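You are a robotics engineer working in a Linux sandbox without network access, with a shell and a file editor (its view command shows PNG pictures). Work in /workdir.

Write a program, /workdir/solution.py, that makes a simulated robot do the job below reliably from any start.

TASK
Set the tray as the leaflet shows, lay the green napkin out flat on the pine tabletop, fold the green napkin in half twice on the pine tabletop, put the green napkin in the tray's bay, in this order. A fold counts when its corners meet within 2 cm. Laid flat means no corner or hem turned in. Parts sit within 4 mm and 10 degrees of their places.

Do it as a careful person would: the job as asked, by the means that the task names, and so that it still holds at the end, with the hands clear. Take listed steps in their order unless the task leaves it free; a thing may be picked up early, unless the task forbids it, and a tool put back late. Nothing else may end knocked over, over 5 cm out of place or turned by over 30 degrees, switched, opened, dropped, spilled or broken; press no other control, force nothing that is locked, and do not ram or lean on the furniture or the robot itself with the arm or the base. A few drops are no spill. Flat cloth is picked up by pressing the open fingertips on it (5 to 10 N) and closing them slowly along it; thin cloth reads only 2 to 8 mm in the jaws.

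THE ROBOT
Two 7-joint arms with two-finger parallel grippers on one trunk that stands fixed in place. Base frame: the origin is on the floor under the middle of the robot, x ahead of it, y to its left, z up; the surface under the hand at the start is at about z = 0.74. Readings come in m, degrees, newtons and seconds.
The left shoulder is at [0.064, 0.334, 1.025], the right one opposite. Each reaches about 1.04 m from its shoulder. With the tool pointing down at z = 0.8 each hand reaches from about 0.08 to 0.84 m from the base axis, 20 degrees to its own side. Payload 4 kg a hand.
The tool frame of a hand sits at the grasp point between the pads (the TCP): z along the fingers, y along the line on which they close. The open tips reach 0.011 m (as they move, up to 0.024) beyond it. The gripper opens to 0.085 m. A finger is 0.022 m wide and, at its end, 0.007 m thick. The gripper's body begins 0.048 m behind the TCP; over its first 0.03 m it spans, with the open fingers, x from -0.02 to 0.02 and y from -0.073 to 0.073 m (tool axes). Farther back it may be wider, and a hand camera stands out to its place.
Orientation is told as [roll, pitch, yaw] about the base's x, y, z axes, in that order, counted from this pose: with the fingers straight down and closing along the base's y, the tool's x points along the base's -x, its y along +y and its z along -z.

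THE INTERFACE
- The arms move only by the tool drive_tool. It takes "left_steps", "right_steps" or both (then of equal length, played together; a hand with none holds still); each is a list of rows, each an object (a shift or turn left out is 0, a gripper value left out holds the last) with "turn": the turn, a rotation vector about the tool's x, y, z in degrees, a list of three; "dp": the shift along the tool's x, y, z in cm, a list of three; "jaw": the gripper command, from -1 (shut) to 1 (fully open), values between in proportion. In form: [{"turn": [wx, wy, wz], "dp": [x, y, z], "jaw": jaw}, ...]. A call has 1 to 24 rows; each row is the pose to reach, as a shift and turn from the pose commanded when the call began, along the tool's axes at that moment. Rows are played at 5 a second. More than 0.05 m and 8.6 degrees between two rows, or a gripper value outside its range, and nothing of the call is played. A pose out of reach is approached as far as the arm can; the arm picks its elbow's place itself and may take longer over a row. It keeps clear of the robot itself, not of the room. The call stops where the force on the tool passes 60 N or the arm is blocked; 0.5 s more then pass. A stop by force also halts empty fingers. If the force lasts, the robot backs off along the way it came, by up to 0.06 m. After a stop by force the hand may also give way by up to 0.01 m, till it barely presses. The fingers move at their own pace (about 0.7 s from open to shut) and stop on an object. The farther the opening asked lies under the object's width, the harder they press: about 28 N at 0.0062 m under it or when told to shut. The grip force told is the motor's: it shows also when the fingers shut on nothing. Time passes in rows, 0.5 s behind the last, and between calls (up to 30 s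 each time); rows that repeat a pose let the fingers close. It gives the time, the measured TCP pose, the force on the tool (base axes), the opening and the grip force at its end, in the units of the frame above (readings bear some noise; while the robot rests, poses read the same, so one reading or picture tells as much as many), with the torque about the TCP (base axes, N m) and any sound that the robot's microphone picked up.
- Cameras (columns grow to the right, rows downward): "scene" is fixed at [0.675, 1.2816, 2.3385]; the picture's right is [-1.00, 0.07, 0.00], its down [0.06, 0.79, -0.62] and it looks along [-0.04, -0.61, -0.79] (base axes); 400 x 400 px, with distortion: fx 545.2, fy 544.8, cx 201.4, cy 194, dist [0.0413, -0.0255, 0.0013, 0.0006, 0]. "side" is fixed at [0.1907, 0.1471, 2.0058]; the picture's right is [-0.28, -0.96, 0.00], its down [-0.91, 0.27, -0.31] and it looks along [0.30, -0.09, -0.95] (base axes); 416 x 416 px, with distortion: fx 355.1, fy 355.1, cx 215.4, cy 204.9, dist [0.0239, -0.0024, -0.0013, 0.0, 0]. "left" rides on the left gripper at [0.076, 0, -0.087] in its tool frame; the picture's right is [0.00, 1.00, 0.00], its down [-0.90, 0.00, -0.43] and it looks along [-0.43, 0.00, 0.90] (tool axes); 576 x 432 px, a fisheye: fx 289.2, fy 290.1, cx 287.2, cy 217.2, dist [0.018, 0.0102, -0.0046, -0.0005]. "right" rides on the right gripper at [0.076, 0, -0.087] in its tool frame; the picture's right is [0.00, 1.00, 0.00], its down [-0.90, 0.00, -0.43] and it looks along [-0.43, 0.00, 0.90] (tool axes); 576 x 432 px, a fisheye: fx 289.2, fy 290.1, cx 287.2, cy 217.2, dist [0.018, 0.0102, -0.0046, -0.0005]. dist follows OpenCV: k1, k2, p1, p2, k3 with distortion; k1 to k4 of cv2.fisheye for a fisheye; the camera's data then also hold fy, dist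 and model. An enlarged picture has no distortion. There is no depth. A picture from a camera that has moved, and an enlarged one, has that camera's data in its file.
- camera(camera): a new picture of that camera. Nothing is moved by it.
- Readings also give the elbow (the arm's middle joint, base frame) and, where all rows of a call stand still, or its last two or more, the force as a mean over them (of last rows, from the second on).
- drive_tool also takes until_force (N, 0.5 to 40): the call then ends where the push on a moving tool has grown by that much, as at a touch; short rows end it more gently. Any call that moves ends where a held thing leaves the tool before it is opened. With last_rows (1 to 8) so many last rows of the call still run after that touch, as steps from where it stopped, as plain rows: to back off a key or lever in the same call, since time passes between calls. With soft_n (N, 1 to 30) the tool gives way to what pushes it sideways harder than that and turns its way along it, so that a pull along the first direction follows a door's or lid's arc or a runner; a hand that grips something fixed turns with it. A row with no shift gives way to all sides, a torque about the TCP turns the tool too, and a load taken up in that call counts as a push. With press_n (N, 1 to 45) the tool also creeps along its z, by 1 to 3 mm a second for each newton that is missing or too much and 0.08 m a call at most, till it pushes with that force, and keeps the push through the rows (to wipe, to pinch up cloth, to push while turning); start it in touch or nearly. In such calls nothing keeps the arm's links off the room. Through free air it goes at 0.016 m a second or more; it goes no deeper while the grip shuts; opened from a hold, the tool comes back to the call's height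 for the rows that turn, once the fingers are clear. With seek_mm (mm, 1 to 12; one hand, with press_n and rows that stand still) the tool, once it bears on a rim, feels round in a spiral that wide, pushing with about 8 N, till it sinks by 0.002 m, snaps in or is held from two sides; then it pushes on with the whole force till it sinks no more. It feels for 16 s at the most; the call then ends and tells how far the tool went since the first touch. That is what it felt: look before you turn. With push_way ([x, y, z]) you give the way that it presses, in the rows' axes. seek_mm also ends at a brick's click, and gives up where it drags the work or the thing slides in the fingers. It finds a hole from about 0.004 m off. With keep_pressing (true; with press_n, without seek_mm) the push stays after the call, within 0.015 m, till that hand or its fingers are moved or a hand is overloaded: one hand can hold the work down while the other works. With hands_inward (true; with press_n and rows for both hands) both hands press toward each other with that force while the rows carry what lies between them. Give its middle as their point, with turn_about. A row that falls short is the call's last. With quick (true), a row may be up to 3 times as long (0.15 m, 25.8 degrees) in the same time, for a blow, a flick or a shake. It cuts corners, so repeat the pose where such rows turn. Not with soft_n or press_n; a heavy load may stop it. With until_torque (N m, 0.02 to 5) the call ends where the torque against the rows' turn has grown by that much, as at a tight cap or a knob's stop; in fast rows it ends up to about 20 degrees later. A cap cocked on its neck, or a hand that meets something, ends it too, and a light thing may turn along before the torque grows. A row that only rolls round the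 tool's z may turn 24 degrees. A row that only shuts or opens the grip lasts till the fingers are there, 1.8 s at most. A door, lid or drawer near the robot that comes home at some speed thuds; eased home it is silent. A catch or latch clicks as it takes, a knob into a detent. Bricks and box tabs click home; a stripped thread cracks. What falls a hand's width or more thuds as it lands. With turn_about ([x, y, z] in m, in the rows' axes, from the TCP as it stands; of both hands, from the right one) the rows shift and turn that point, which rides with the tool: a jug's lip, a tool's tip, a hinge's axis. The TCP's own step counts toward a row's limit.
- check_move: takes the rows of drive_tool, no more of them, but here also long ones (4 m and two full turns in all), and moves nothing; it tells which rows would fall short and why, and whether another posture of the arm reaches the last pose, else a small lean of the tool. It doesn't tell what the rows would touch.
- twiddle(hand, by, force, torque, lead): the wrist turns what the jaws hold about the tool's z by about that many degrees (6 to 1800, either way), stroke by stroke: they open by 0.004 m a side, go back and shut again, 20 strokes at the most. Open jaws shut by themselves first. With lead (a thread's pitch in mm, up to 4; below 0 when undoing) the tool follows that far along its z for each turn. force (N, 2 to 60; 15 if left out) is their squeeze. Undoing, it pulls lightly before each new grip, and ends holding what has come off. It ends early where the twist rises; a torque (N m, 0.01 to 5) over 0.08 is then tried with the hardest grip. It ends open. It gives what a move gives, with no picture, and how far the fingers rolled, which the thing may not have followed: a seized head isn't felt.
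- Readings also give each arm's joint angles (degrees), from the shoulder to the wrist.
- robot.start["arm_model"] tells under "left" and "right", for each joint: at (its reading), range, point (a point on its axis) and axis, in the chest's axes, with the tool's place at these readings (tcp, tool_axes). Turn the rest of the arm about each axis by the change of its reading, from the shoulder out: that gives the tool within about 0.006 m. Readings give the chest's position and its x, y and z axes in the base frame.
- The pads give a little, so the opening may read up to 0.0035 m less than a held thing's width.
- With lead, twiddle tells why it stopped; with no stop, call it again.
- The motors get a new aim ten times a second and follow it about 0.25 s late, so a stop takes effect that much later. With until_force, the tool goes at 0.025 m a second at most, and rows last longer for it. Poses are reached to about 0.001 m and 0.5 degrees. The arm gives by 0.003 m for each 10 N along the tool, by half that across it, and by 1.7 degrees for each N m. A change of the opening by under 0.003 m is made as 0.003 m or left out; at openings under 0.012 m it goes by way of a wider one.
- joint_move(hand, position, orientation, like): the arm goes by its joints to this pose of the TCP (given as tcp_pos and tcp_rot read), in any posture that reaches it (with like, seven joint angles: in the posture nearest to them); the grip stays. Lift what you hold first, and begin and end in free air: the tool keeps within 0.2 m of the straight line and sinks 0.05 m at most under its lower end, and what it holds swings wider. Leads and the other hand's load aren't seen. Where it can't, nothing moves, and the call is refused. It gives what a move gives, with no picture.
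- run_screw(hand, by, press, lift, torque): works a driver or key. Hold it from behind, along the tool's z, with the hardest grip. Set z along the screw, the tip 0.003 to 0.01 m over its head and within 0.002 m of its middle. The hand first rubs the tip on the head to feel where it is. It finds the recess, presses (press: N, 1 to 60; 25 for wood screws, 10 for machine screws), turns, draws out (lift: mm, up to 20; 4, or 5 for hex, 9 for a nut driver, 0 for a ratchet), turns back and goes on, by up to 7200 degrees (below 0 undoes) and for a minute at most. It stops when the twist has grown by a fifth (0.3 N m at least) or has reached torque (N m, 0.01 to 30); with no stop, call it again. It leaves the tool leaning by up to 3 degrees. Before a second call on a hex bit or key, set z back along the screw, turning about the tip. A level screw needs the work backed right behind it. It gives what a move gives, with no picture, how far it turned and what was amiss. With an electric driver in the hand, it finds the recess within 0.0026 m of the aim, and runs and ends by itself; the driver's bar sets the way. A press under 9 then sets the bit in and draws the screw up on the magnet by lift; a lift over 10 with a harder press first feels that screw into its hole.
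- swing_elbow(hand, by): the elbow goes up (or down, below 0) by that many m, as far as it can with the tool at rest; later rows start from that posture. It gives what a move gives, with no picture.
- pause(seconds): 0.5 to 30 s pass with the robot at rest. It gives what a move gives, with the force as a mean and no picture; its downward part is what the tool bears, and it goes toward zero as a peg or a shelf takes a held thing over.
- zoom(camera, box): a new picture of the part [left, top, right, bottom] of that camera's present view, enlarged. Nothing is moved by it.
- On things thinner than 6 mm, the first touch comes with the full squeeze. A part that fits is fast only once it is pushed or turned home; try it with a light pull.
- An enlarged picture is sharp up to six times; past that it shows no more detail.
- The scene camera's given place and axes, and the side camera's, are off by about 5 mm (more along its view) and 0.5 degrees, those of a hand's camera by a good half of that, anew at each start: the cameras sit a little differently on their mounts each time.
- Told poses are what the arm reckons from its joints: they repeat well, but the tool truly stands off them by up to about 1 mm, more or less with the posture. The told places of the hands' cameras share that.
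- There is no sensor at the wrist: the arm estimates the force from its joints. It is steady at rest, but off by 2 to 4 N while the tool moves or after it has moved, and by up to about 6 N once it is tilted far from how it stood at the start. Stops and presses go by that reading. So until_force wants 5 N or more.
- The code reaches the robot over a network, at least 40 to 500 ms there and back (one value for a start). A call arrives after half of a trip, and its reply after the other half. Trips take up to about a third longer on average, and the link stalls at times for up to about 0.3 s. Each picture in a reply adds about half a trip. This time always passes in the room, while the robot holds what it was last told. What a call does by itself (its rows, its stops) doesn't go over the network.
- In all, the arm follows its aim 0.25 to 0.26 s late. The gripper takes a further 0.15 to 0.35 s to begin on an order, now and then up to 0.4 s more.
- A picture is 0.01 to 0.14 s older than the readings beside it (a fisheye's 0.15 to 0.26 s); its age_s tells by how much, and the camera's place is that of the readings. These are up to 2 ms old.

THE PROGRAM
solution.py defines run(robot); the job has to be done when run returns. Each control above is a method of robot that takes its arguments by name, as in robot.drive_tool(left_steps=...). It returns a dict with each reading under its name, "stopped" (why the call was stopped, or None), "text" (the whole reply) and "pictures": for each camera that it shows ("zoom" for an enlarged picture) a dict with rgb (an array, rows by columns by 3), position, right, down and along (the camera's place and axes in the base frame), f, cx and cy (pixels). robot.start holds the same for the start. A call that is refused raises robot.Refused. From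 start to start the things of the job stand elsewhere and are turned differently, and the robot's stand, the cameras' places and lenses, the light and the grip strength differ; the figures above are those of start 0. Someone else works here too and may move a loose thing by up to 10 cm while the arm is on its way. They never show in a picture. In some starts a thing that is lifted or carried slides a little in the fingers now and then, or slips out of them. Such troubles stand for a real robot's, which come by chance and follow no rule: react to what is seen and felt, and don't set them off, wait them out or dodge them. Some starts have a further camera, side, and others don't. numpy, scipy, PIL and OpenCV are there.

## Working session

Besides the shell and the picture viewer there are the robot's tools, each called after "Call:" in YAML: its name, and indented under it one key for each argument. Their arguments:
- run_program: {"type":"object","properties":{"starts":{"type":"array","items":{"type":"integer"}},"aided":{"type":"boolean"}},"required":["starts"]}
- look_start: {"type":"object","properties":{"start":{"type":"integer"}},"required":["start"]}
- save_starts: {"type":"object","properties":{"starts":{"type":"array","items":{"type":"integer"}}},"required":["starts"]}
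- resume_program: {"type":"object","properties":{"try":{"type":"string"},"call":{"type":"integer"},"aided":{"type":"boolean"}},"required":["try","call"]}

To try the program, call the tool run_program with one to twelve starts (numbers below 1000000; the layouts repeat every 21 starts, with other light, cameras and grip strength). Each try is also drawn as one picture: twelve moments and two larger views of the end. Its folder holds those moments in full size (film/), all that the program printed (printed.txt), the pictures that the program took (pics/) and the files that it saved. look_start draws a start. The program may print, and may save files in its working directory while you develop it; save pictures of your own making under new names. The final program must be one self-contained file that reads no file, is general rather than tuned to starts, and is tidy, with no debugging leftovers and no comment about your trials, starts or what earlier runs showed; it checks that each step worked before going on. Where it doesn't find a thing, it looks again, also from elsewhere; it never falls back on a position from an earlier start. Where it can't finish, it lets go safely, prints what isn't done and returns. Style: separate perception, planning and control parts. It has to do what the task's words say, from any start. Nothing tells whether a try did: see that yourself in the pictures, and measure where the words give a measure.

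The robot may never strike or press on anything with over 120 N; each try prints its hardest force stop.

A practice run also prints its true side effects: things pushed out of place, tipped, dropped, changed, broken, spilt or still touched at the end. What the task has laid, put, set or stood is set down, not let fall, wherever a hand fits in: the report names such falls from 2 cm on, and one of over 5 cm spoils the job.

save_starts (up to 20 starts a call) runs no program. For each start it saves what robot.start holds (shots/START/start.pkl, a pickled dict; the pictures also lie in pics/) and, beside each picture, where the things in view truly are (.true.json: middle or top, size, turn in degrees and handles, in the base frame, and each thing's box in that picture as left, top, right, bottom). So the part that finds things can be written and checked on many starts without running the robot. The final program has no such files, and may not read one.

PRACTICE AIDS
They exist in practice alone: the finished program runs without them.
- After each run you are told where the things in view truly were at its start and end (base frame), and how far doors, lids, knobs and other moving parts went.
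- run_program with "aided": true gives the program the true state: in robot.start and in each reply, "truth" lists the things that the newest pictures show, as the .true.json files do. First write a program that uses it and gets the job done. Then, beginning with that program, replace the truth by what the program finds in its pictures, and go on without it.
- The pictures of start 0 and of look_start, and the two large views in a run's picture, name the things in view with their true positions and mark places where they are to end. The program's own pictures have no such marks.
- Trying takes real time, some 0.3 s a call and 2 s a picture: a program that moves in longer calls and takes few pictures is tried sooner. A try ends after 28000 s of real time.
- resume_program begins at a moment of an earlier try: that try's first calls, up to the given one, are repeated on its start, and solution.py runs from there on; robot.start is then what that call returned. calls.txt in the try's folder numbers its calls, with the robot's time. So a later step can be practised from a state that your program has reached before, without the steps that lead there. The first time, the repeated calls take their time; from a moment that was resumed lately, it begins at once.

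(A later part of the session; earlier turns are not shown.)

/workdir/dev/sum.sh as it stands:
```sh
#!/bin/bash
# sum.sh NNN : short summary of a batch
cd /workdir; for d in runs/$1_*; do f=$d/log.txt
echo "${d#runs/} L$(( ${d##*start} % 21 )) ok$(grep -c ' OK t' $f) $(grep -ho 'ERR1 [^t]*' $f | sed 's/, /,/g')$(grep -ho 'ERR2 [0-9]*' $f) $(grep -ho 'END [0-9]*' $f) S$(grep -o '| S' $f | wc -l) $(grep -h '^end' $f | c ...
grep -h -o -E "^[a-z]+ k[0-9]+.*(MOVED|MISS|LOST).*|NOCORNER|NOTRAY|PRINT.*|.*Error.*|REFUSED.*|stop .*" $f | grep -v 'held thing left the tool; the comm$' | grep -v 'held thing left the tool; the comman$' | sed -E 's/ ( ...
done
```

Call:
run_program:
  starts: [222,223,224,225,226,227,228,229,230,214,215,216]
  aided: true

```text
start 222: the program ran to its end; ended at 623 s after 343 calls; force stops 0; side effects: none; picture: runs/033_start222/film.png
truly, at the start (base frame, m): copper cup middle [0.52, -0.454, 0.76], turned -143.0 degrees; copper cup middle [0.72, -0.371, 0.76], turned -10.0 degrees; salt shaker middle [0.535, -0.534, 0.769], turned 126.0 degrees; pepper shaker middle [0.333, -0.546, 0.769], turned -28.0 degrees; mini white pumpkin middle [0.335, -0.467, 0.76], turned 98.0 degrees; mini orange pumpkin middle [0.428, -0.431, 0.761], turned -106.0 degrees; thanks card middle [0.657, -0.466, 0.776], turned -90.0 degrees; votive candle middle [0.443, -0.577, 0.774], turned 81.0 degrees; votive candle middle [0.351, -0.399, 0.774], turned 75.0 degrees; green napkin middle [0.473, 0.181, 0.74], its own corners [[0.312, 0.381, 0.741], [0.277, 0.03, 0.741], [0.625, -0.012, 0.741], [0.661, 0.339, 0.741]], 100% lying open; pine tabletop top [0.59, -0.05, 0.74], turned -90.0 degrees; tray's bay top [0.434, -0.22,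 0.748], turned -90.0 degrees; guest tray middle [0.495, -0.22, 0.753], turned -90.0 degrees; card block middle [0.657, -0.466, 0.748], turned -90.0 degrees
truly, at the end (base frame, m): copper cup middle [0.633, -0.147, 0.776], turned -142.0 degrees; copper cup middle [0.633, -0.293, 0.776], turned -30.0 degrees; salt shaker middle [0.575, -0.14, 0.785], turned 126.0 degrees; pepper shaker middle [0.575, -0.3, 0.785], turned -28.0 degrees; mini white pumpkin middle [0.576, -0.193, 0.776], turned -90.0 degrees; mini orange pumpkin middle [0.575, -0.248, 0.777], turned -90.0 degrees; thanks card middle [0.638, -0.221, 0.786], turned -90.0 degrees; votive candle middle [0.633, -0.293, 0.794], turned 81.0 degrees; votive candle middle [0.634, -0.147, 0.794], turned 75.0 degrees; green napkin middle [0.442, -0.214, 0.752], its own corners [[0.349, -0.142, 0.75], [0.365, -0.14, 0.749], [0.349, -0.145, 0.749], [0.349, -0.143, 0.751]], 27% lying open; pine tabletop top [0.59, -0.05, 0.74], turned -90.0 degrees; tray's bay top [0.434, -0.22, 0.748], turned -90.0 degrees; guest tray middle [0.495, -0.22, 0.753], turned -90.0 degrees; tray leaflet middle [0.799, -0.1, 0.873], turned -90.0 degrees

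start 223: the program ran to its end; ended at 331 s after 188 calls; force stops 0; side effects: none; picture: runs/033_start223/film.png
truly, at the start (base frame, m): copper cup middle [0.784, -0.321, 0.76], turned -102.0 degrees; copper cup middle [0.621, -0.323, 0.76], turned -176.0 degrees; salt shaker middle [0.567, -0.222, 0.769], turned -25.0 degrees; pepper shaker middle [0.4, -0.276, 0.769], turned -156.0 degrees; mini white pumpkin middle [0.394, -0.371, 0.76], turned 72.0 degrees; mini orange pumpkin middle [0.468, -0.265, 0.761], turned -83.0 degrees; thanks card middle [0.784, -0.198, 0.776], turned -126.0 degrees; votive candle middle [0.537, -0.283, 0.774], turned -179.0 degrees; votive candle middle [0.698, -0.379, 0.774], turned -86.0 degrees; green napkin middle [0.503, 0.274, 0.74], its own corners [[0.378, 0.499, 0.741], [0.296, 0.158, 0.717], [0.621, 0.059, 0.741], [0.715, 0.399, 0.741]], 100% lying open; pine tabletop top [0.64, 0.1, 0.74], turned -90.0 degrees; tray's bay top [0.484, -0.07, 0.748], turned -90.0 degrees; card block middle [0.784, -0.198, 0.748], turned -126.0 degrees; guest tray middle [0.545, -0.07, 0.753], turned -90.0 degrees; tray leaflet middle [0.844, 0.126, 0.873], turned -91.0 degrees
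truly, at the end (base frame, m): copper cup middle [0.684, -0.144, 0.776], turned -103.0 degrees; copper cup middle [0.683, 0.004, 0.776], turned -175.0 degrees; salt shaker middle [0.567, -0.222, 0.769], turned -25.0 degrees; pepper shaker middle [0.4, -0.276, 0.769], turned -156.0 degrees; mini white pumpkin middle [0.624, -0.043, 0.776], turned -90.0 degrees; mini orange pumpkin middle [0.625, -0.098, 0.777], turned -91.0 degrees; thanks card middle [0.687, -0.07, 0.786], turned -90.0 degrees; votive candle middle [0.683, 0.003, 0.794], turned -180.0 degrees; votive candle middle [0.684, -0.144, 0.794], turned -86.0 degrees; green napkin middle [0.503, 0.274, 0.74], its own corners [[0.378, 0.499, 0.741], [0.296, 0.158, 0.717], [0.621, 0.059, 0.741], [0.715, 0.399, 0.741]], 100% lying open; pine tabletop top [0.64, 0.1, 0.74], turned -90.0 degrees; tray's bay top [0.484, -0.07, 0.748], turned -90.0 degrees; guest tray middle [0.545, -0.07, 0.753], turned -90.0 degrees; tray leaflet middle [0.844, 0.126, 0.873], turned -91.0 degrees; card block middle [0.784, -0.198, 0.748], turned -126.0 degrees

start 224: the program ran to its end; ended at 669 s after 329 calls; force stops 0; side effects: none; picture: runs/033_start224/film.png
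truly, at the start (base frame, m): copper cup middle [0.823, -0.339, 0.76], turned 17.0 degrees; copper cup middle [0.668, -0.323, 0.76], turned -154.0 degrees; salt shaker middle [0.458, -0.374, 0.769], turned 165.0 degrees; pepper shaker middle [0.538, -0.406, 0.769], turned 18.0 degrees; mini white pumpkin middle [0.583, -0.314, 0.76], turned -145.0 degrees; mini orange pumpkin middle [0.517, -0.301, 0.761], turned -81.0 degrees; thanks card middle [0.749, -0.302, 0.776], turned -96.0 degrees; votive candle middle [0.462, -0.507, 0.774], turned 23.0 degrees; votive candle middle [0.672, -0.415, 0.774], turned 179.0 degrees; green napkin middle [0.616, 0.219, 0.74], its own corners [[0.488, 0.442, 0.741], [0.399, 0.1, 0.741], [0.737, 0.006, 0.741], [0.826, 0.347, 0.741]], 100% lying open; pine tabletop top [0.69, 0.05, 0.74], turned -90.0 degrees; tray's bay top [0.534, -0.12, 0.748], turned -90.0 degrees; guest tray middle [0.595, -0.12, 0.753], turned -90.0 degrees; card block middle [0.749, -0.302, 0.748], turned -96.0 degrees
truly, at the end (base frame, m): copper cup middle [0.733, -0.194, 0.776], turned 16.0 degrees; copper cup middle [0.733, -0.046, 0.776], turned -154.0 degrees; salt shaker middle [0.675, -0.039, 0.785], turned 156.0 degrees; pepper shaker middle [0.675, -0.201, 0.785], turned 18.0 degrees; mini white pumpkin middle [0.675, -0.093, 0.776], turned -89.0 degrees; mini orange pumpkin middle [0.674, -0.147, 0.777], turned -90.0 degrees; thanks card middle [0.737, -0.12, 0.786], turned -90.0 degrees; votive candle middle [0.734, -0.046, 0.794], turned 23.0 degrees; votive candle middle [0.733, -0.194, 0.794], turned 179.0 degrees; green napkin middle [0.53, -0.127, 0.752], its own corners [[0.447, -0.049, 0.752], [0.453, -0.05, 0.75], [0.442, -0.046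, 0.75], [0.452, -0.051, 0.753]], 27% lying open; pine tabletop top [0.69, 0.05, 0.74], turned -90.0 degrees; tray's bay top [0.534, -0.12, 0.748], turned -90.0 degrees; guest tray middle [0.595, -0.12, 0.753], turned -90.0 degrees; card block middle [0.749, -0.302, 0.748], turned -96.0 degrees; tray leaflet middle [0.893, -0.025, 0.873], turned -91.0 degrees

start 225: the program ran to its end; ended at 150 s after 77 calls; force stops 0; side effects: gt cup0 on the floor; picture: runs/033_start225/film.png
truly, at the start (base frame, m): copper cup middle [0.393, -0.367, 0.76], turned 88.0 degrees; copper cup middle [0.576, -0.309, 0.76], turned 65.0 degrees; salt shaker middle [0.407, -0.25, 0.769], turned -78.0 degrees; pepper shaker middle [0.601, -0.432, 0.769], turned -162.0 degrees; mini white pumpkin middle [0.467, -0.413, 0.76], turned -144.0 degrees; mini orange pumpkin middle [0.499, -0.249, 0.761], turned -95.0 degrees; thanks card middle [0.749, -0.31, 0.776], turned -109.0 degrees; votive candle middle [0.862, -0.257, 0.774], turned -27.0 degrees; votive candle middle [0.738, -0.436, 0.774], turned -114.0 degrees; green napkin middle [0.552, 0.316, 0.74], its own corners [[0.379, 0.506, 0.741], [0.366, 0.153, 0.741], [0.717, 0.134, 0.741], [0.729, 0.487, 0.741]], 100% lying open; pine tabletop top [0.64, 0.1, 0.74], turned -90.0 degrees; tray's bay top [0.484, -0.07, 0.748], turned -90.0 degrees; guest tray middle [0.545, -0.07, 0.753], turned -90.0 degrees; tray leaflet middle [0.849, 0.05, 0.873], turned -90.0 degrees
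truly, at the end (base frame, m): copper cup middle [0.89, -0.399, 0.02], turned 102.0 degrees; copper cup middle [0.635, -0.134, 0.786], turned 79.0 degrees; salt shaker middle [0.407, -0.25, 0.769], turned -78.0 degrees; pepper shaker middle [0.601, -0.432, 0.769], turned -162.0 degrees; mini white pumpkin middle [0.467, -0.413, 0.76], turned -144.0 degrees; mini orange pumpkin middle [0.499, -0.249, 0.761], turned -95.0 degrees; thanks card middle [0.749, -0.31, 0.776], turned -109.0 degrees; votive candle middle [0.862, -0.257, 0.774], turned -27.0 degrees; votive candle middle [0.738, -0.436, 0.774], turned -114.0 degrees; green napkin middle [0.552, 0.316, 0.74], its own corners [[0.379, 0.506, 0.741], [0.366, 0.153, 0.741], [0.717, 0.134, 0.741], [0.729, 0.487, 0.741]], 100% lying open; pine tabletop top [0.64, 0.1, 0.74], turned -90.0 degrees; tray's bay top [0.484, -0.07, 0.748], turned -90.0 degrees; guest tray middle [0.545, -0.07, 0.753], turned -90.0 degrees; tray leaflet middle [0.849, 0.05, 0.873], turned -90.0 degrees

start 226: the program ran to its end; ended at 448 s after 251 calls; force stops 0; side effects: none; picture: runs/033_start226/film.png
truly, at the start (base frame, m): copper cup middle [0.711, -0.301, 0.76], turned -128.0 degrees; copper cup middle [0.346, -0.412, 0.76], turned -74.0 degrees; salt shaker middle [0.569, -0.274, 0.769], turned 119.0 degrees; pepper shaker middle [0.33, -0.316, 0.769], turned 64.0 degrees; mini white pumpkin middle [0.612, -0.423, 0.76], turned -25.0 degrees; mini orange pumpkin middle [0.409, -0.23, 0.761], turned -112.0 degrees; thanks card middle [0.646, -0.284, 0.776], turned -90.0 degrees; votive candle middle [0.466, -0.306, 0.774], turned 120.0 degrees; votive candle middle [0.453, -0.43, 0.774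], turned 77.0 degrees; green napkin middle [0.483, 0.231, 0.741], its own corners [[0.341, 0.444, 0.741], [0.275, 0.097, 0.741], [0.617, 0.045, 0.77], [0.684, 0.372, 0.741]], 100% lying open; pine tabletop top [0.59, 0.1, 0.74], turned -90.0 degrees; tray's bay top [0.434, -0.07, 0.748], turned -90.0 degrees; guest tray middle [0.495, -0.07, 0.753], turned -90.0 degrees; card block middle [0.646, -0.284, 0.748], turned -90.0 degrees; tray leaflet middle [0.799, 0.05, 0.873], turned -90.0 degrees
truly, at the end (base frame, m): copper cup middle [0.636, -0.142, 0.776], turned -128.0 degrees; copper cup middle [0.635, 0.005, 0.776], turned -74.0 degrees; salt shaker middle [0.577, 0.011, 0.785], turned 120.0 degrees; pepper shaker middle [0.577, -0.15, 0.785], turned 63.0 degrees; mini white pumpkin middle [0.577, -0.042, 0.776], turned -88.0 degrees; mini orange pumpkin middle [0.576, -0.097, 0.777], turned -90.0 degrees; thanks card middle [0.639, -0.069, 0.786], turned -90.0 degrees; votive candle middle [0.636, -0.142, 0.794], turned 120.0 degrees; votive candle middle [0.635, 0.004, 0.794], turned 78.0 degrees; green napkin middle [0.483, 0.231, 0.741], its own corners [[0.341, 0.444, 0.741], [0.275, 0.097, 0.741], [0.617, 0.047, 0.769], [0.684, 0.372, 0.741]], 100% lying open; pine tabletop top [0.59, 0.1, 0.74], turned -90.0 degrees; tray's bay top [0.436, -0.07, 0.748], turned -90.0 degrees; guest tray middle [0.497, -0.07, 0.753], turned -90.0 degrees; card block middle [0.646, -0.284, 0.748], turned -90.0 degrees; tray leaflet middle [0.799, 0.05, 0.873], turned -90.0 degrees

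start 227: the program ran to its end; ended at 218 s after 120 calls; force stops 0; side effects: none; picture: runs/033_start227/film.png
truly, at the start (base frame, m): copper cup middle [0.58, -0.318, 0.76], turned -48.0 degrees; copper cup middle [0.535, -0.409, 0.76], turned 91.0 degrees; salt shaker middle [0.496, -0.314, 0.769], turned -69.0 degrees; pepper shaker middle [0.403, -0.427, 0.769], turned 131.0 degrees; mini white pumpkin middle [0.776, -0.304, 0.76], turned 150.0 degrees; mini orange pumpkin middle [0.569, -0.244, 0.761], turned -74.0 degrees; thanks card middle [0.696, -0.29, 0.776], turned -114.0 degrees; votive candle middle [0.864, -0.253, 0.774], turned -70.0 degrees; votive candle middle [0.394, -0.342, 0.774], turned 41.0 degrees; green napkin middle [0.488, 0.291, 0.74], its own corners [[0.295, 0.435, 0.707], [0.345, 0.089, 0.741], [0.689, 0.152, 0.741], [0.62, 0.498, 0.741]], 100% lying open; pine tabletop top [0.64, 0.1, 0.74], turned -90.0 degrees; tray's bay top [0.484, -0.07, 0.748], turned -90.0 degrees; card block middle [0.696, -0.29, 0.748], turned -114.0 degrees; guest tray middle [0.545, -0.07, 0.753], turned -90.0 degrees; tray leaflet middle [0.849, 0.05, 0.873], turned -90.0 degrees
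truly, at the end (base frame, m): copper cup middle [0.683, -0.143, 0.776], turned -47.0 degrees; copper cup middle [0.683, 0.005, 0.776], turned 91.0 degrees; salt shaker middle [0.496, -0.314, 0.769], turned -69.0 degrees; pepper shaker middle [0.403, -0.427, 0.769], turned 131.0 degrees; mini white pumpkin middle [0.776, -0.304, 0.76], turned 150.0 degrees; mini orange pumpkin middle [0.569, -0.244, 0.761], turned -74.0 degrees; thanks card middle [0.696, -0.29, 0.776], turned -114.0 degrees; votive candle middle [0.683, -0.144, 0.794], turned -70.0 degrees; votive candle middle [0.684, 0.005, 0.794], turned -10.0 degrees; green napkin middle [0.488, 0.291, 0.74], its own corners [[0.295, 0.435, 0.707], [0.345, 0.089, 0.741], [0.689, 0.152, 0.741], [0.62, 0.498, 0.741]], 100% lying open; pine tabletop top [0.64, 0.1, 0.74], turned -90.0 degrees; tray's bay top [0.484, -0.07, 0.748], turned -90.0 degrees; card block middle [0.696, -0.29, 0.748], turned -114.0 degrees; guest tray middle [0.545, -0.07, 0.753], turned -90.0 degrees

start 228: the program ran to its end; ended at 296 s after 148 calls; force stops 0; side effects: none; picture: runs/033_start228/film.png
truly, at the start (base frame, m): copper cup middle [0.638, -0.241, 0.76], turned -69.0 degrees; copper cup middle [0.703, -0.387, 0.76], turned 73.0 degrees; salt shaker middle [0.474, -0.324, 0.769], turned 88.0 degrees; pepper shaker middle [0.625, -0.308, 0.769], turned 128.0 degrees; mini white pumpkin middle [0.602, -0.414, 0.76], turned 115.0 degrees; mini orange pumpkin middle [0.524, -0.243, 0.761], turned -82.0 degrees; thanks card middle [0.806, -0.31, 0.776], turned -88.0 degrees; votive candle middle [0.884, -0.233, 0.774], turned 67.0 degrees; votive candle middle [0.528, -0.447, 0.774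], turned -59.0 degrees; green napkin middle [0.617, 0.315, 0.74], its own corners [[0.391, 0.433, 0.73], [0.5, 0.098, 0.741], [0.835, 0.201, 0.741], [0.725, 0.536, 0.741]], 100% lying open; pine tabletop top [0.74, 0.1, 0.74], turned -90.0 degrees; tray's bay top [0.584, -0.07, 0.748], turned -90.0 degrees; guest tray middle [0.645, -0.07, 0.753], turned -90.0 degrees
truly, at the end (base frame, m): copper cup middle [0.784, 0.004, 0.776], turned -88.0 degrees; copper cup middle [0.783, -0.144, 0.776], turned 74.0 degrees; salt shaker middle [0.474, -0.324, 0.769], turned 88.0 degrees; pepper shaker middle [0.625, -0.308, 0.769], turned 128.0 degrees; mini white pumpkin middle [0.602, -0.414, 0.76], turned 115.0 degrees; mini orange pumpkin middle [0.524, -0.243, 0.761], turned -82.0 degrees; thanks card middle [0.806, -0.31, 0.776], turned -88.0 degrees; votive candle middle [0.783, -0.144, 0.794], turned 67.0 degrees; votive candle middle [0.784, 0.004, 0.794], turned 21.0 degrees; green napkin middle [0.617, 0.315, 0.74], its own corners [[0.391, 0.433, 0.73], [0.5, 0.098, 0.741], [0.835, 0.201, 0.741], [0.725, 0.536, 0.741]], 100% lying open; pine tabletop top [0.74, 0.1, 0.74], turned -90.0 degrees; tray's bay top [0.584, -0.07, 0.748], turned -90.0 degrees; card block middle [0.806, -0.31, 0.748], turned -88.0 degrees; guest tray middle [0.645, -0.07, 0.753], turned -90.0 degrees

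start 229: the program ran to its end; ended at 210 s after 119 calls; force stops 0; side effects: none; picture: runs/033_start229/film.png
truly, at the start (base frame, m): copper cup middle [0.791, -0.226, 0.76], turned 154.0 degrees; copper cup middle [0.557, -0.357, 0.76], turned -96.0 degrees; salt shaker middle [0.382, -0.438, 0.769], turned -52.0 degrees; pepper shaker middle [0.405, -0.258, 0.769], turned 165.0 degrees; mini white pumpkin middle [0.456, -0.379, 0.76], turned -69.0 degrees; mini orange pumpkin middle [0.473, -0.301, 0.761], turned -79.0 degrees; thanks card middle [0.688, -0.255, 0.776], turned -51.0 degrees; votive candle middle [0.389, -0.314, 0.774], turned -90.0 degrees; votive candle middle [0.75, -0.395, 0.774], turned -143.0 degrees; green napkin middle [0.547, 0.24, 0.741], its own corners [[0.432, 0.469, 0.741], [0.324, 0.133, 0.741], [0.654, 0.045, 0.777], [0.764, 0.355, 0.741]], 100% lying open; pine tabletop top [0.64, 0.1, 0.74], turned -90.0 degrees; tray's bay top [0.484, -0.07, 0.748], turned -90.0 degrees; guest tray middle [0.545, -0.07, 0.753], turned -90.0 degrees; card block middle [0.688, -0.255, 0.748], turned -51.0 degrees
truly, at the end (base frame, m): copper cup middle [0.683, 0.004, 0.776], turned 179.0 degrees; copper cup middle [0.682, 0.005, 0.816], turned -80.0 degrees; salt shaker middle [0.382, -0.438, 0.769], turned -52.0 degrees; pepper shaker middle [0.405, -0.258, 0.769], turned 165.0 degrees; mini white pumpkin middle [0.456, -0.379, 0.76], turned -69.0 degrees; mini orange pumpkin middle [0.473, -0.301, 0.761], turned -79.0 degrees; thanks card middle [0.688, -0.255, 0.776], turned -51.0 degrees; votive candle middle [0.389, -0.314, 0.774], turned -90.0 degrees; votive candle middle [0.75, -0.395, 0.774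], turned -143.0 degrees; green napkin middle [0.547, 0.24, 0.741], its own corners [[0.432, 0.469, 0.741], [0.324, 0.133, 0.741], [0.654, 0.045, 0.777], [0.764, 0.355, 0.741]], 100% lying open; pine tabletop top [0.64, 0.1, 0.74], turned -90.0 degrees; tray's bay top [0.484, -0.07, 0.748], turned -90.0 degrees; tray leaflet middle [0.842, 0.036, 0.873], turned -91.0 degrees; guest tray middle [0.545, -0.07, 0.753], turned -90.0 degrees; card block middle [0.688, -0.255, 0.748], turned -51.0 degrees

start 230: the program ran to its end; ended at 247 s after 139 calls; force stops 0; side effects: none; picture: runs/033_start230/film.png
truly, at the start (base frame, m): copper cup middle [0.573, -0.331, 0.76], turned 1.0 degrees; copper cup middle [0.757, -0.292, 0.76], turned -137.0 degrees; salt shaker middle [0.609, -0.273, 0.769], turned -99.0 degrees; pepper shaker middle [0.381, -0.467, 0.769], turned -22.0 degrees; mini white pumpkin middle [0.546, -0.43, 0.76], turned 47.0 degrees; mini orange pumpkin middle [0.444, -0.281, 0.761], turned -120.0 degrees; thanks card middle [0.668, -0.37, 0.776], turned -96.0 degrees; votive candle middle [0.453, -0.359, 0.774], turned 74.0 degrees; votive candle middle [0.379, -0.393, 0.774], turned -136.0 degrees; green napkin middle [0.499, 0.213, 0.74], its own corners [[0.297, 0.371, 0.735], [0.344, 0.021, 0.741], [0.692, 0.062, 0.741], [0.645, 0.411, 0.741]], 100% lying open; pine tabletop top [0.64, 0.05, 0.74], turned -90.0 degrees; tray's bay top [0.484, -0.12, 0.748], turned -90.0 degrees; card block middle [0.668, -0.37, 0.748], turned -96.0 degrees; guest tray middle [0.545, -0.12, 0.753], turned -90.0 degrees
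truly, at the end (base frame, m): copper cup middle [0.684, -0.046, 0.776], turned 1.0 degrees; copper cup middle [0.683, -0.195, 0.776], turned -137.0 degrees; salt shaker middle [0.609, -0.273, 0.769], turned -99.0 degrees; pepper shaker middle [0.381, -0.467, 0.769], turned -22.0 degrees; mini white pumpkin middle [0.546, -0.43, 0.76], turned 47.0 degrees; mini orange pumpkin middle [0.444, -0.281, 0.761], turned -120.0 degrees; thanks card middle [0.668, -0.37, 0.776], turned -96.0 degrees; votive candle middle [0.684, -0.195, 0.794], turned 75.0 degrees; votive candle middle [0.684, -0.047, 0.794], turned -137.0 degrees; green napkin middle [0.499, 0.213, 0.74], its own corners [[0.297, 0.371, 0.735], [0.344, 0.021, 0.741], [0.692, 0.062, 0.741], [0.645, 0.411, 0.741]], 100% lying open; pine tabletop top [0.64, 0.05, 0.74], turned -90.0 degrees; tray's bay top [0.484, -0.12, 0.748], turned -90.0 degrees; card block middle [0.668, -0.37, 0.748], turned -96.0 degrees; guest tray middle [0.545, -0.12, 0.753], turned -90.0 degrees

start 214: the program ran to its end; ended at 617 s after 337 calls; force stops 0; side effects: none; picture: runs/033_start214/film.png
truly, at the start (base frame, m): copper cup middle [0.613, -0.301, 0.76], turned -59.0 degrees; copper cup middle [0.857, -0.32, 0.76], turned -33.0 degrees; salt shaker middle [0.444, -0.464, 0.769], turned 171.0 degrees; pepper shaker middle [0.366, -0.33, 0.769], turned 50.0 degrees; mini white pumpkin middle [0.547, -0.476, 0.76], turned -44.0 degrees; mini orange pumpkin middle [0.486, -0.309, 0.761], turned -113.0 degrees; thanks card middle [0.756, -0.336, 0.776], turned -69.0 degrees; votive candle middle [0.707, -0.45, 0.774], turned -124.0 degrees; votive candle middle [0.622, -0.435, 0.774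], turned -94.0 degrees; green napkin middle [0.51, 0.252, 0.74], its own corners [[0.333, 0.439, 0.741], [0.328, 0.085, 0.741], [0.678, 0.073, 0.741], [0.684, 0.426, 0.741]], 100% lying open; pine tabletop top [0.64, 0.05, 0.74], turned -90.0 degrees; tray's bay top [0.484, -0.12, 0.748], turned -90.0 degrees; card block middle [0.756, -0.336, 0.748], turned -69.0 degrees; guest tray middle [0.545, -0.12, 0.753], turned -90.0 degrees
truly, at the end (base frame, m): copper cup middle [0.684, -0.047, 0.776], turned -58.0 degrees; copper cup middle [0.683, -0.194, 0.776], turned -34.0 degrees; salt shaker middle [0.625, -0.04, 0.785], turned 171.0 degrees; pepper shaker middle [0.625, -0.2, 0.785], turned 50.0 degrees; mini white pumpkin middle [0.628, -0.093, 0.776], turned -86.0 degrees; mini orange pumpkin middle [0.624, -0.147, 0.777], turned -90.0 degrees; thanks card middle [0.687, -0.12, 0.786], turned -90.0 degrees; votive candle middle [0.684, -0.194, 0.794], turned -123.0 degrees; votive candle middle [0.684, -0.047, 0.794], turned -96.0 degrees; green napkin middle [0.506, -0.084, 0.762], its own corners [[0.467, -0.025, 0.755], [0.474, -0.014, 0.755], [0.433, -0.041, 0.749], [0.495, -0.022, 0.764]], 13% lying open; pine tabletop top [0.64, 0.05, 0.74], turned -90.0 degrees; tray's bay top [0.484, -0.12, 0.748], turned -90.0 degrees; guest tray middle [0.545, -0.12, 0.753], turned -90.0 degrees; tray leaflet middle [0.841, 0.002, 0.873], turned -91.0 degrees; card block middle [0.756, -0.335, 0.748], turned -69.0 degrees

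start 215: the program ran to its end; ended at 220 s after 123 calls; force stops 0; side effects: none; picture: runs/033_start215/film.png
truly, at the start (base frame, m): copper cup middle [0.712, -0.355, 0.76], turned -81.0 degrees; copper cup middle [0.793, -0.422, 0.76], turned 95.0 degrees; salt shaker middle [0.677, -0.426, 0.769], turned -126.0 degrees; pepper shaker middle [0.543, -0.457, 0.769], turned -40.0 degrees; mini white pumpkin middle [0.515, -0.229, 0.76], turned 24.0 degrees; mini orange pumpkin middle [0.641, -0.226, 0.761], turned -86.0 degrees; thanks card middle [0.873, -0.305, 0.776], turned -56.0 degrees; votive candle middle [0.582, -0.39, 0.774], turned -141.0 degrees; votive candle middle [0.726, -0.225, 0.774], turned -30.0 degrees; green napkin middle [0.58, 0.285, 0.739], its own corners [[0.398, 0.392, 0.675], [0.472, 0.062, 0.741], [0.802, 0.182, 0.741], [0.676, 0.512, 0.741]], 100% lying open; pine tabletop top [0.74, 0.1, 0.74], turned -90.0 degrees; tray's bay top [0.584, -0.07, 0.748], turned -90.0 degrees; guest tray middle [0.645, -0.07, 0.753], turned -90.0 degrees
truly, at the end (base frame, m): copper cup middle [0.783, 0.004, 0.776], turned -80.0 degrees; copper cup middle [0.783, -0.144, 0.776], turned 95.0 degrees; salt shaker middle [0.677, -0.426, 0.769], turned -126.0 degrees; pepper shaker middle [0.543, -0.457, 0.769], turned -40.0 degrees; mini white pumpkin middle [0.515, -0.229, 0.76], turned 24.0 degrees; mini orange pumpkin middle [0.641, -0.226, 0.761], turned -86.0 degrees; thanks card middle [0.873, -0.305, 0.776], turned -56.0 degrees; votive candle middle [0.784, 0.004, 0.794], turned -141.0 degrees; votive candle middle [0.783, -0.144, 0.794], turned -29.0 degrees; green napkin middle [0.58, 0.285, 0.739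], its own corners [[0.398, 0.392, 0.675], [0.472, 0.062, 0.741], [0.802, 0.182, 0.741], [0.676, 0.512, 0.741]], 100% lying open; pine tabletop top [0.74, 0.1, 0.74], turned -90.0 degrees; tray's bay top [0.584, -0.07, 0.748], turned -90.0 degrees; guest tray middle [0.645, -0.07, 0.753], turned -90.0 degrees; tray leaflet middle [0.949, 0.05, 0.873], turned -90.0 degrees

start 216: the program ran to its end; ended at 618 s after 309 calls; force stops 0; side effects: none; picture: runs/033_start216/film.png
truly, at the start (base frame, m): copper cup middle [0.66, -0.411, 0.76], turned -131.0 degrees; copper cup middle [0.553, -0.497, 0.76], turned 47.0 degrees; salt shaker middle [0.793, -0.544, 0.769], turned 108.0 degrees; pepper shaker middle [0.464, -0.417, 0.769], turned -148.0 degrees; mini white pumpkin middle [0.59, -0.368, 0.76], turned -173.0 degrees; mini orange pumpkin middle [0.424, -0.343, 0.761], turned -82.0 degrees; thanks card middle [0.772, -0.424, 0.776], turned -93.0 degrees; votive candle middle [0.665, -0.321, 0.774], turned 179.0 degrees; votive candle middle [0.652, -0.487, 0.774], turned 19.0 degrees; green napkin middle [0.556, 0.203, 0.74], its own corners [[0.462, 0.442, 0.741], [0.347, 0.117, 0.703], [0.645, -0.026, 0.741], [0.782, 0.299, 0.741]], 100% lying open; pine tabletop top [0.69, 0.0, 0.74], turned -90.0 degrees; tray's bay top [0.534, -0.17, 0.748], turned -90.0 degrees; guest tray middle [0.595, -0.17, 0.753], turned -90.0 degrees; card block middle [0.772, -0.424, 0.748], turned -93.0 degrees
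truly, at the end (base frame, m): copper cup middle [0.733, -0.244, 0.776], turned -161.0 degrees; copper cup middle [0.733, -0.096, 0.776], turned 48.0 degrees; salt shaker middle [0.675, -0.09, 0.785], turned 108.0 degrees; pepper shaker middle [0.675, -0.25, 0.785], turned -148.0 degrees; mini white pumpkin middle [0.675, -0.144, 0.776], turned -89.0 degrees; mini orange pumpkin middle [0.675, -0.197, 0.777], turned -90.0 degrees; thanks card middle [0.737, -0.17, 0.786], turned -90.0 degrees; votive candle middle [0.734, -0.244, 0.794], turned 179.0 degrees; votive candle middle [0.733, -0.096, 0.794], turned 19.0 degrees; green napkin middle [0.54, -0.166, 0.754], its own corners [[0.449, -0.094, 0.751], [0.458, -0.1, 0.75], [0.449, -0.094, 0.749], [0.454, -0.1, 0.753]], 26% lying open; pine tabletop top [0.69, 0.0, 0.74], turned -90.0 degrees; tray's bay top [0.534, -0.17, 0.748], turned -90.0 degrees; guest tray middle [0.595, -0.17, 0.753], turned -90.0 degrees; tray leaflet middle [0.899, -0.05, 0.873], turned -90.0 degrees
```

```bash
cd /workdir; dev/sum.sh 033
```

```text
033_start214 L4 ok9 ERR1 [-1,5,0] [8,-3,-2] ERR2 9  S12 616.7
     stop 330 put_in_bay stopped in row 11 (right hand): the arm was blocked (upper arm on some [ 34.  30.  28.  98. -58.  64. -67.] [ -36.   52.  -79.   99. -155.  -48.   50.
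     PRINT Stopped because the left hand fell short of its goal: stopped in row 11 (right hand): the arm was blocked (upper arm on something outside); the commanded pose is no
033_start215 L5 ok4   S0 220.4
     PRINT Stopped because no thanks card was found standing on the table. Not done: setting the tray,laying the napkin flat,the first fold,the second fold,putting the napkin 
033_start216 L6 ok9 ERR1 [-3,3,0] [9,-5,-2] ERR2 13 END 11 S9 618.2
033_start222 L12 ok9 ERR1 [-3,4,0] [12,0,-2] ERR2 17 END 17 S11 622.7
033_start223 L13 ok6   S0 330.8
     PRINT Stopped because no mini orange pumpkin was found standing on the table. Not done: setting the tray,laying the napkin flat,the first fold,the second fold,putting the
033_start224 L14 ok9 ERR1 [-3,6,0] [11,-2,-1] ERR2 9 END 12 S11 668.5
033_start225 L15 ok0   S0 149.7
     stop 38 pick coppcup stopped in row 5 (right hand): the held thing left the tool; the comma
     stop 52  stopped in row 9 (right hand): the held thing left the tool; the comma
     coppcup k13 g..-10/0 pre 0.94 [-1,0] gap 0.0455  LOST at [112,-2,105] [([347,-331,-720],0),([92,-66,46],0)] FAIL t112 n55
     PRINT Stopped because no copper cup was found standing on the table. Not done: setting the tray,laying the napkin flat,the first fold,the second fold,putting the napkin i
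033_start226 L16 ok9   S0 448.0
     PRINT Stopped because the napkin does not show in the shape that it should have. Not done: laying the napkin flat,the first fold,the second fold,putting the napkin in the
033_start227 L17 ok4   S0 217.9
     PRINT Stopped because the thanks card did not show in a close look. Not done: setting the tray,laying the napkin flat,the first fold,the second fold,putting the napkin in
033_start228 L18 ok4   S0 296.0
     coppcup k14 g..-10/0 MOVED [-13,-82,0] FAIL t113 n50
     PRINT Stopped because the thanks card did not show in a close look. Not done: setting the tray,laying the napkin flat,the first fold,the second fold,putting the napkin in
033_start229 L19 ok0   S0 210.3
     stop 38  stopped in row 4 (right hand): the held thing left the tool; the comma
     stop 53  stopped in row 3 (right hand): the held thing left the tool; the comma
     coppcup k13 g..10/20 pre 1.0 [3,1] gap 0.0444  LOST at [137,74,49] [([140,73,36],0),([26,-244,20],0)] FAIL t117 n56
     PRINT Stopped because the copper cup does not go into its seat. Not done: setting the tray,laying the napkin flat,the first fold,the second fold,putting the napkin in the
033_start230 L20 ok4   S0 246.8
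     PRINT Stopped because the thanks card did not show in a close look. Not done: setting the tray,laying the napkin flat,the first fold,the second fold,putting the napkin in
```

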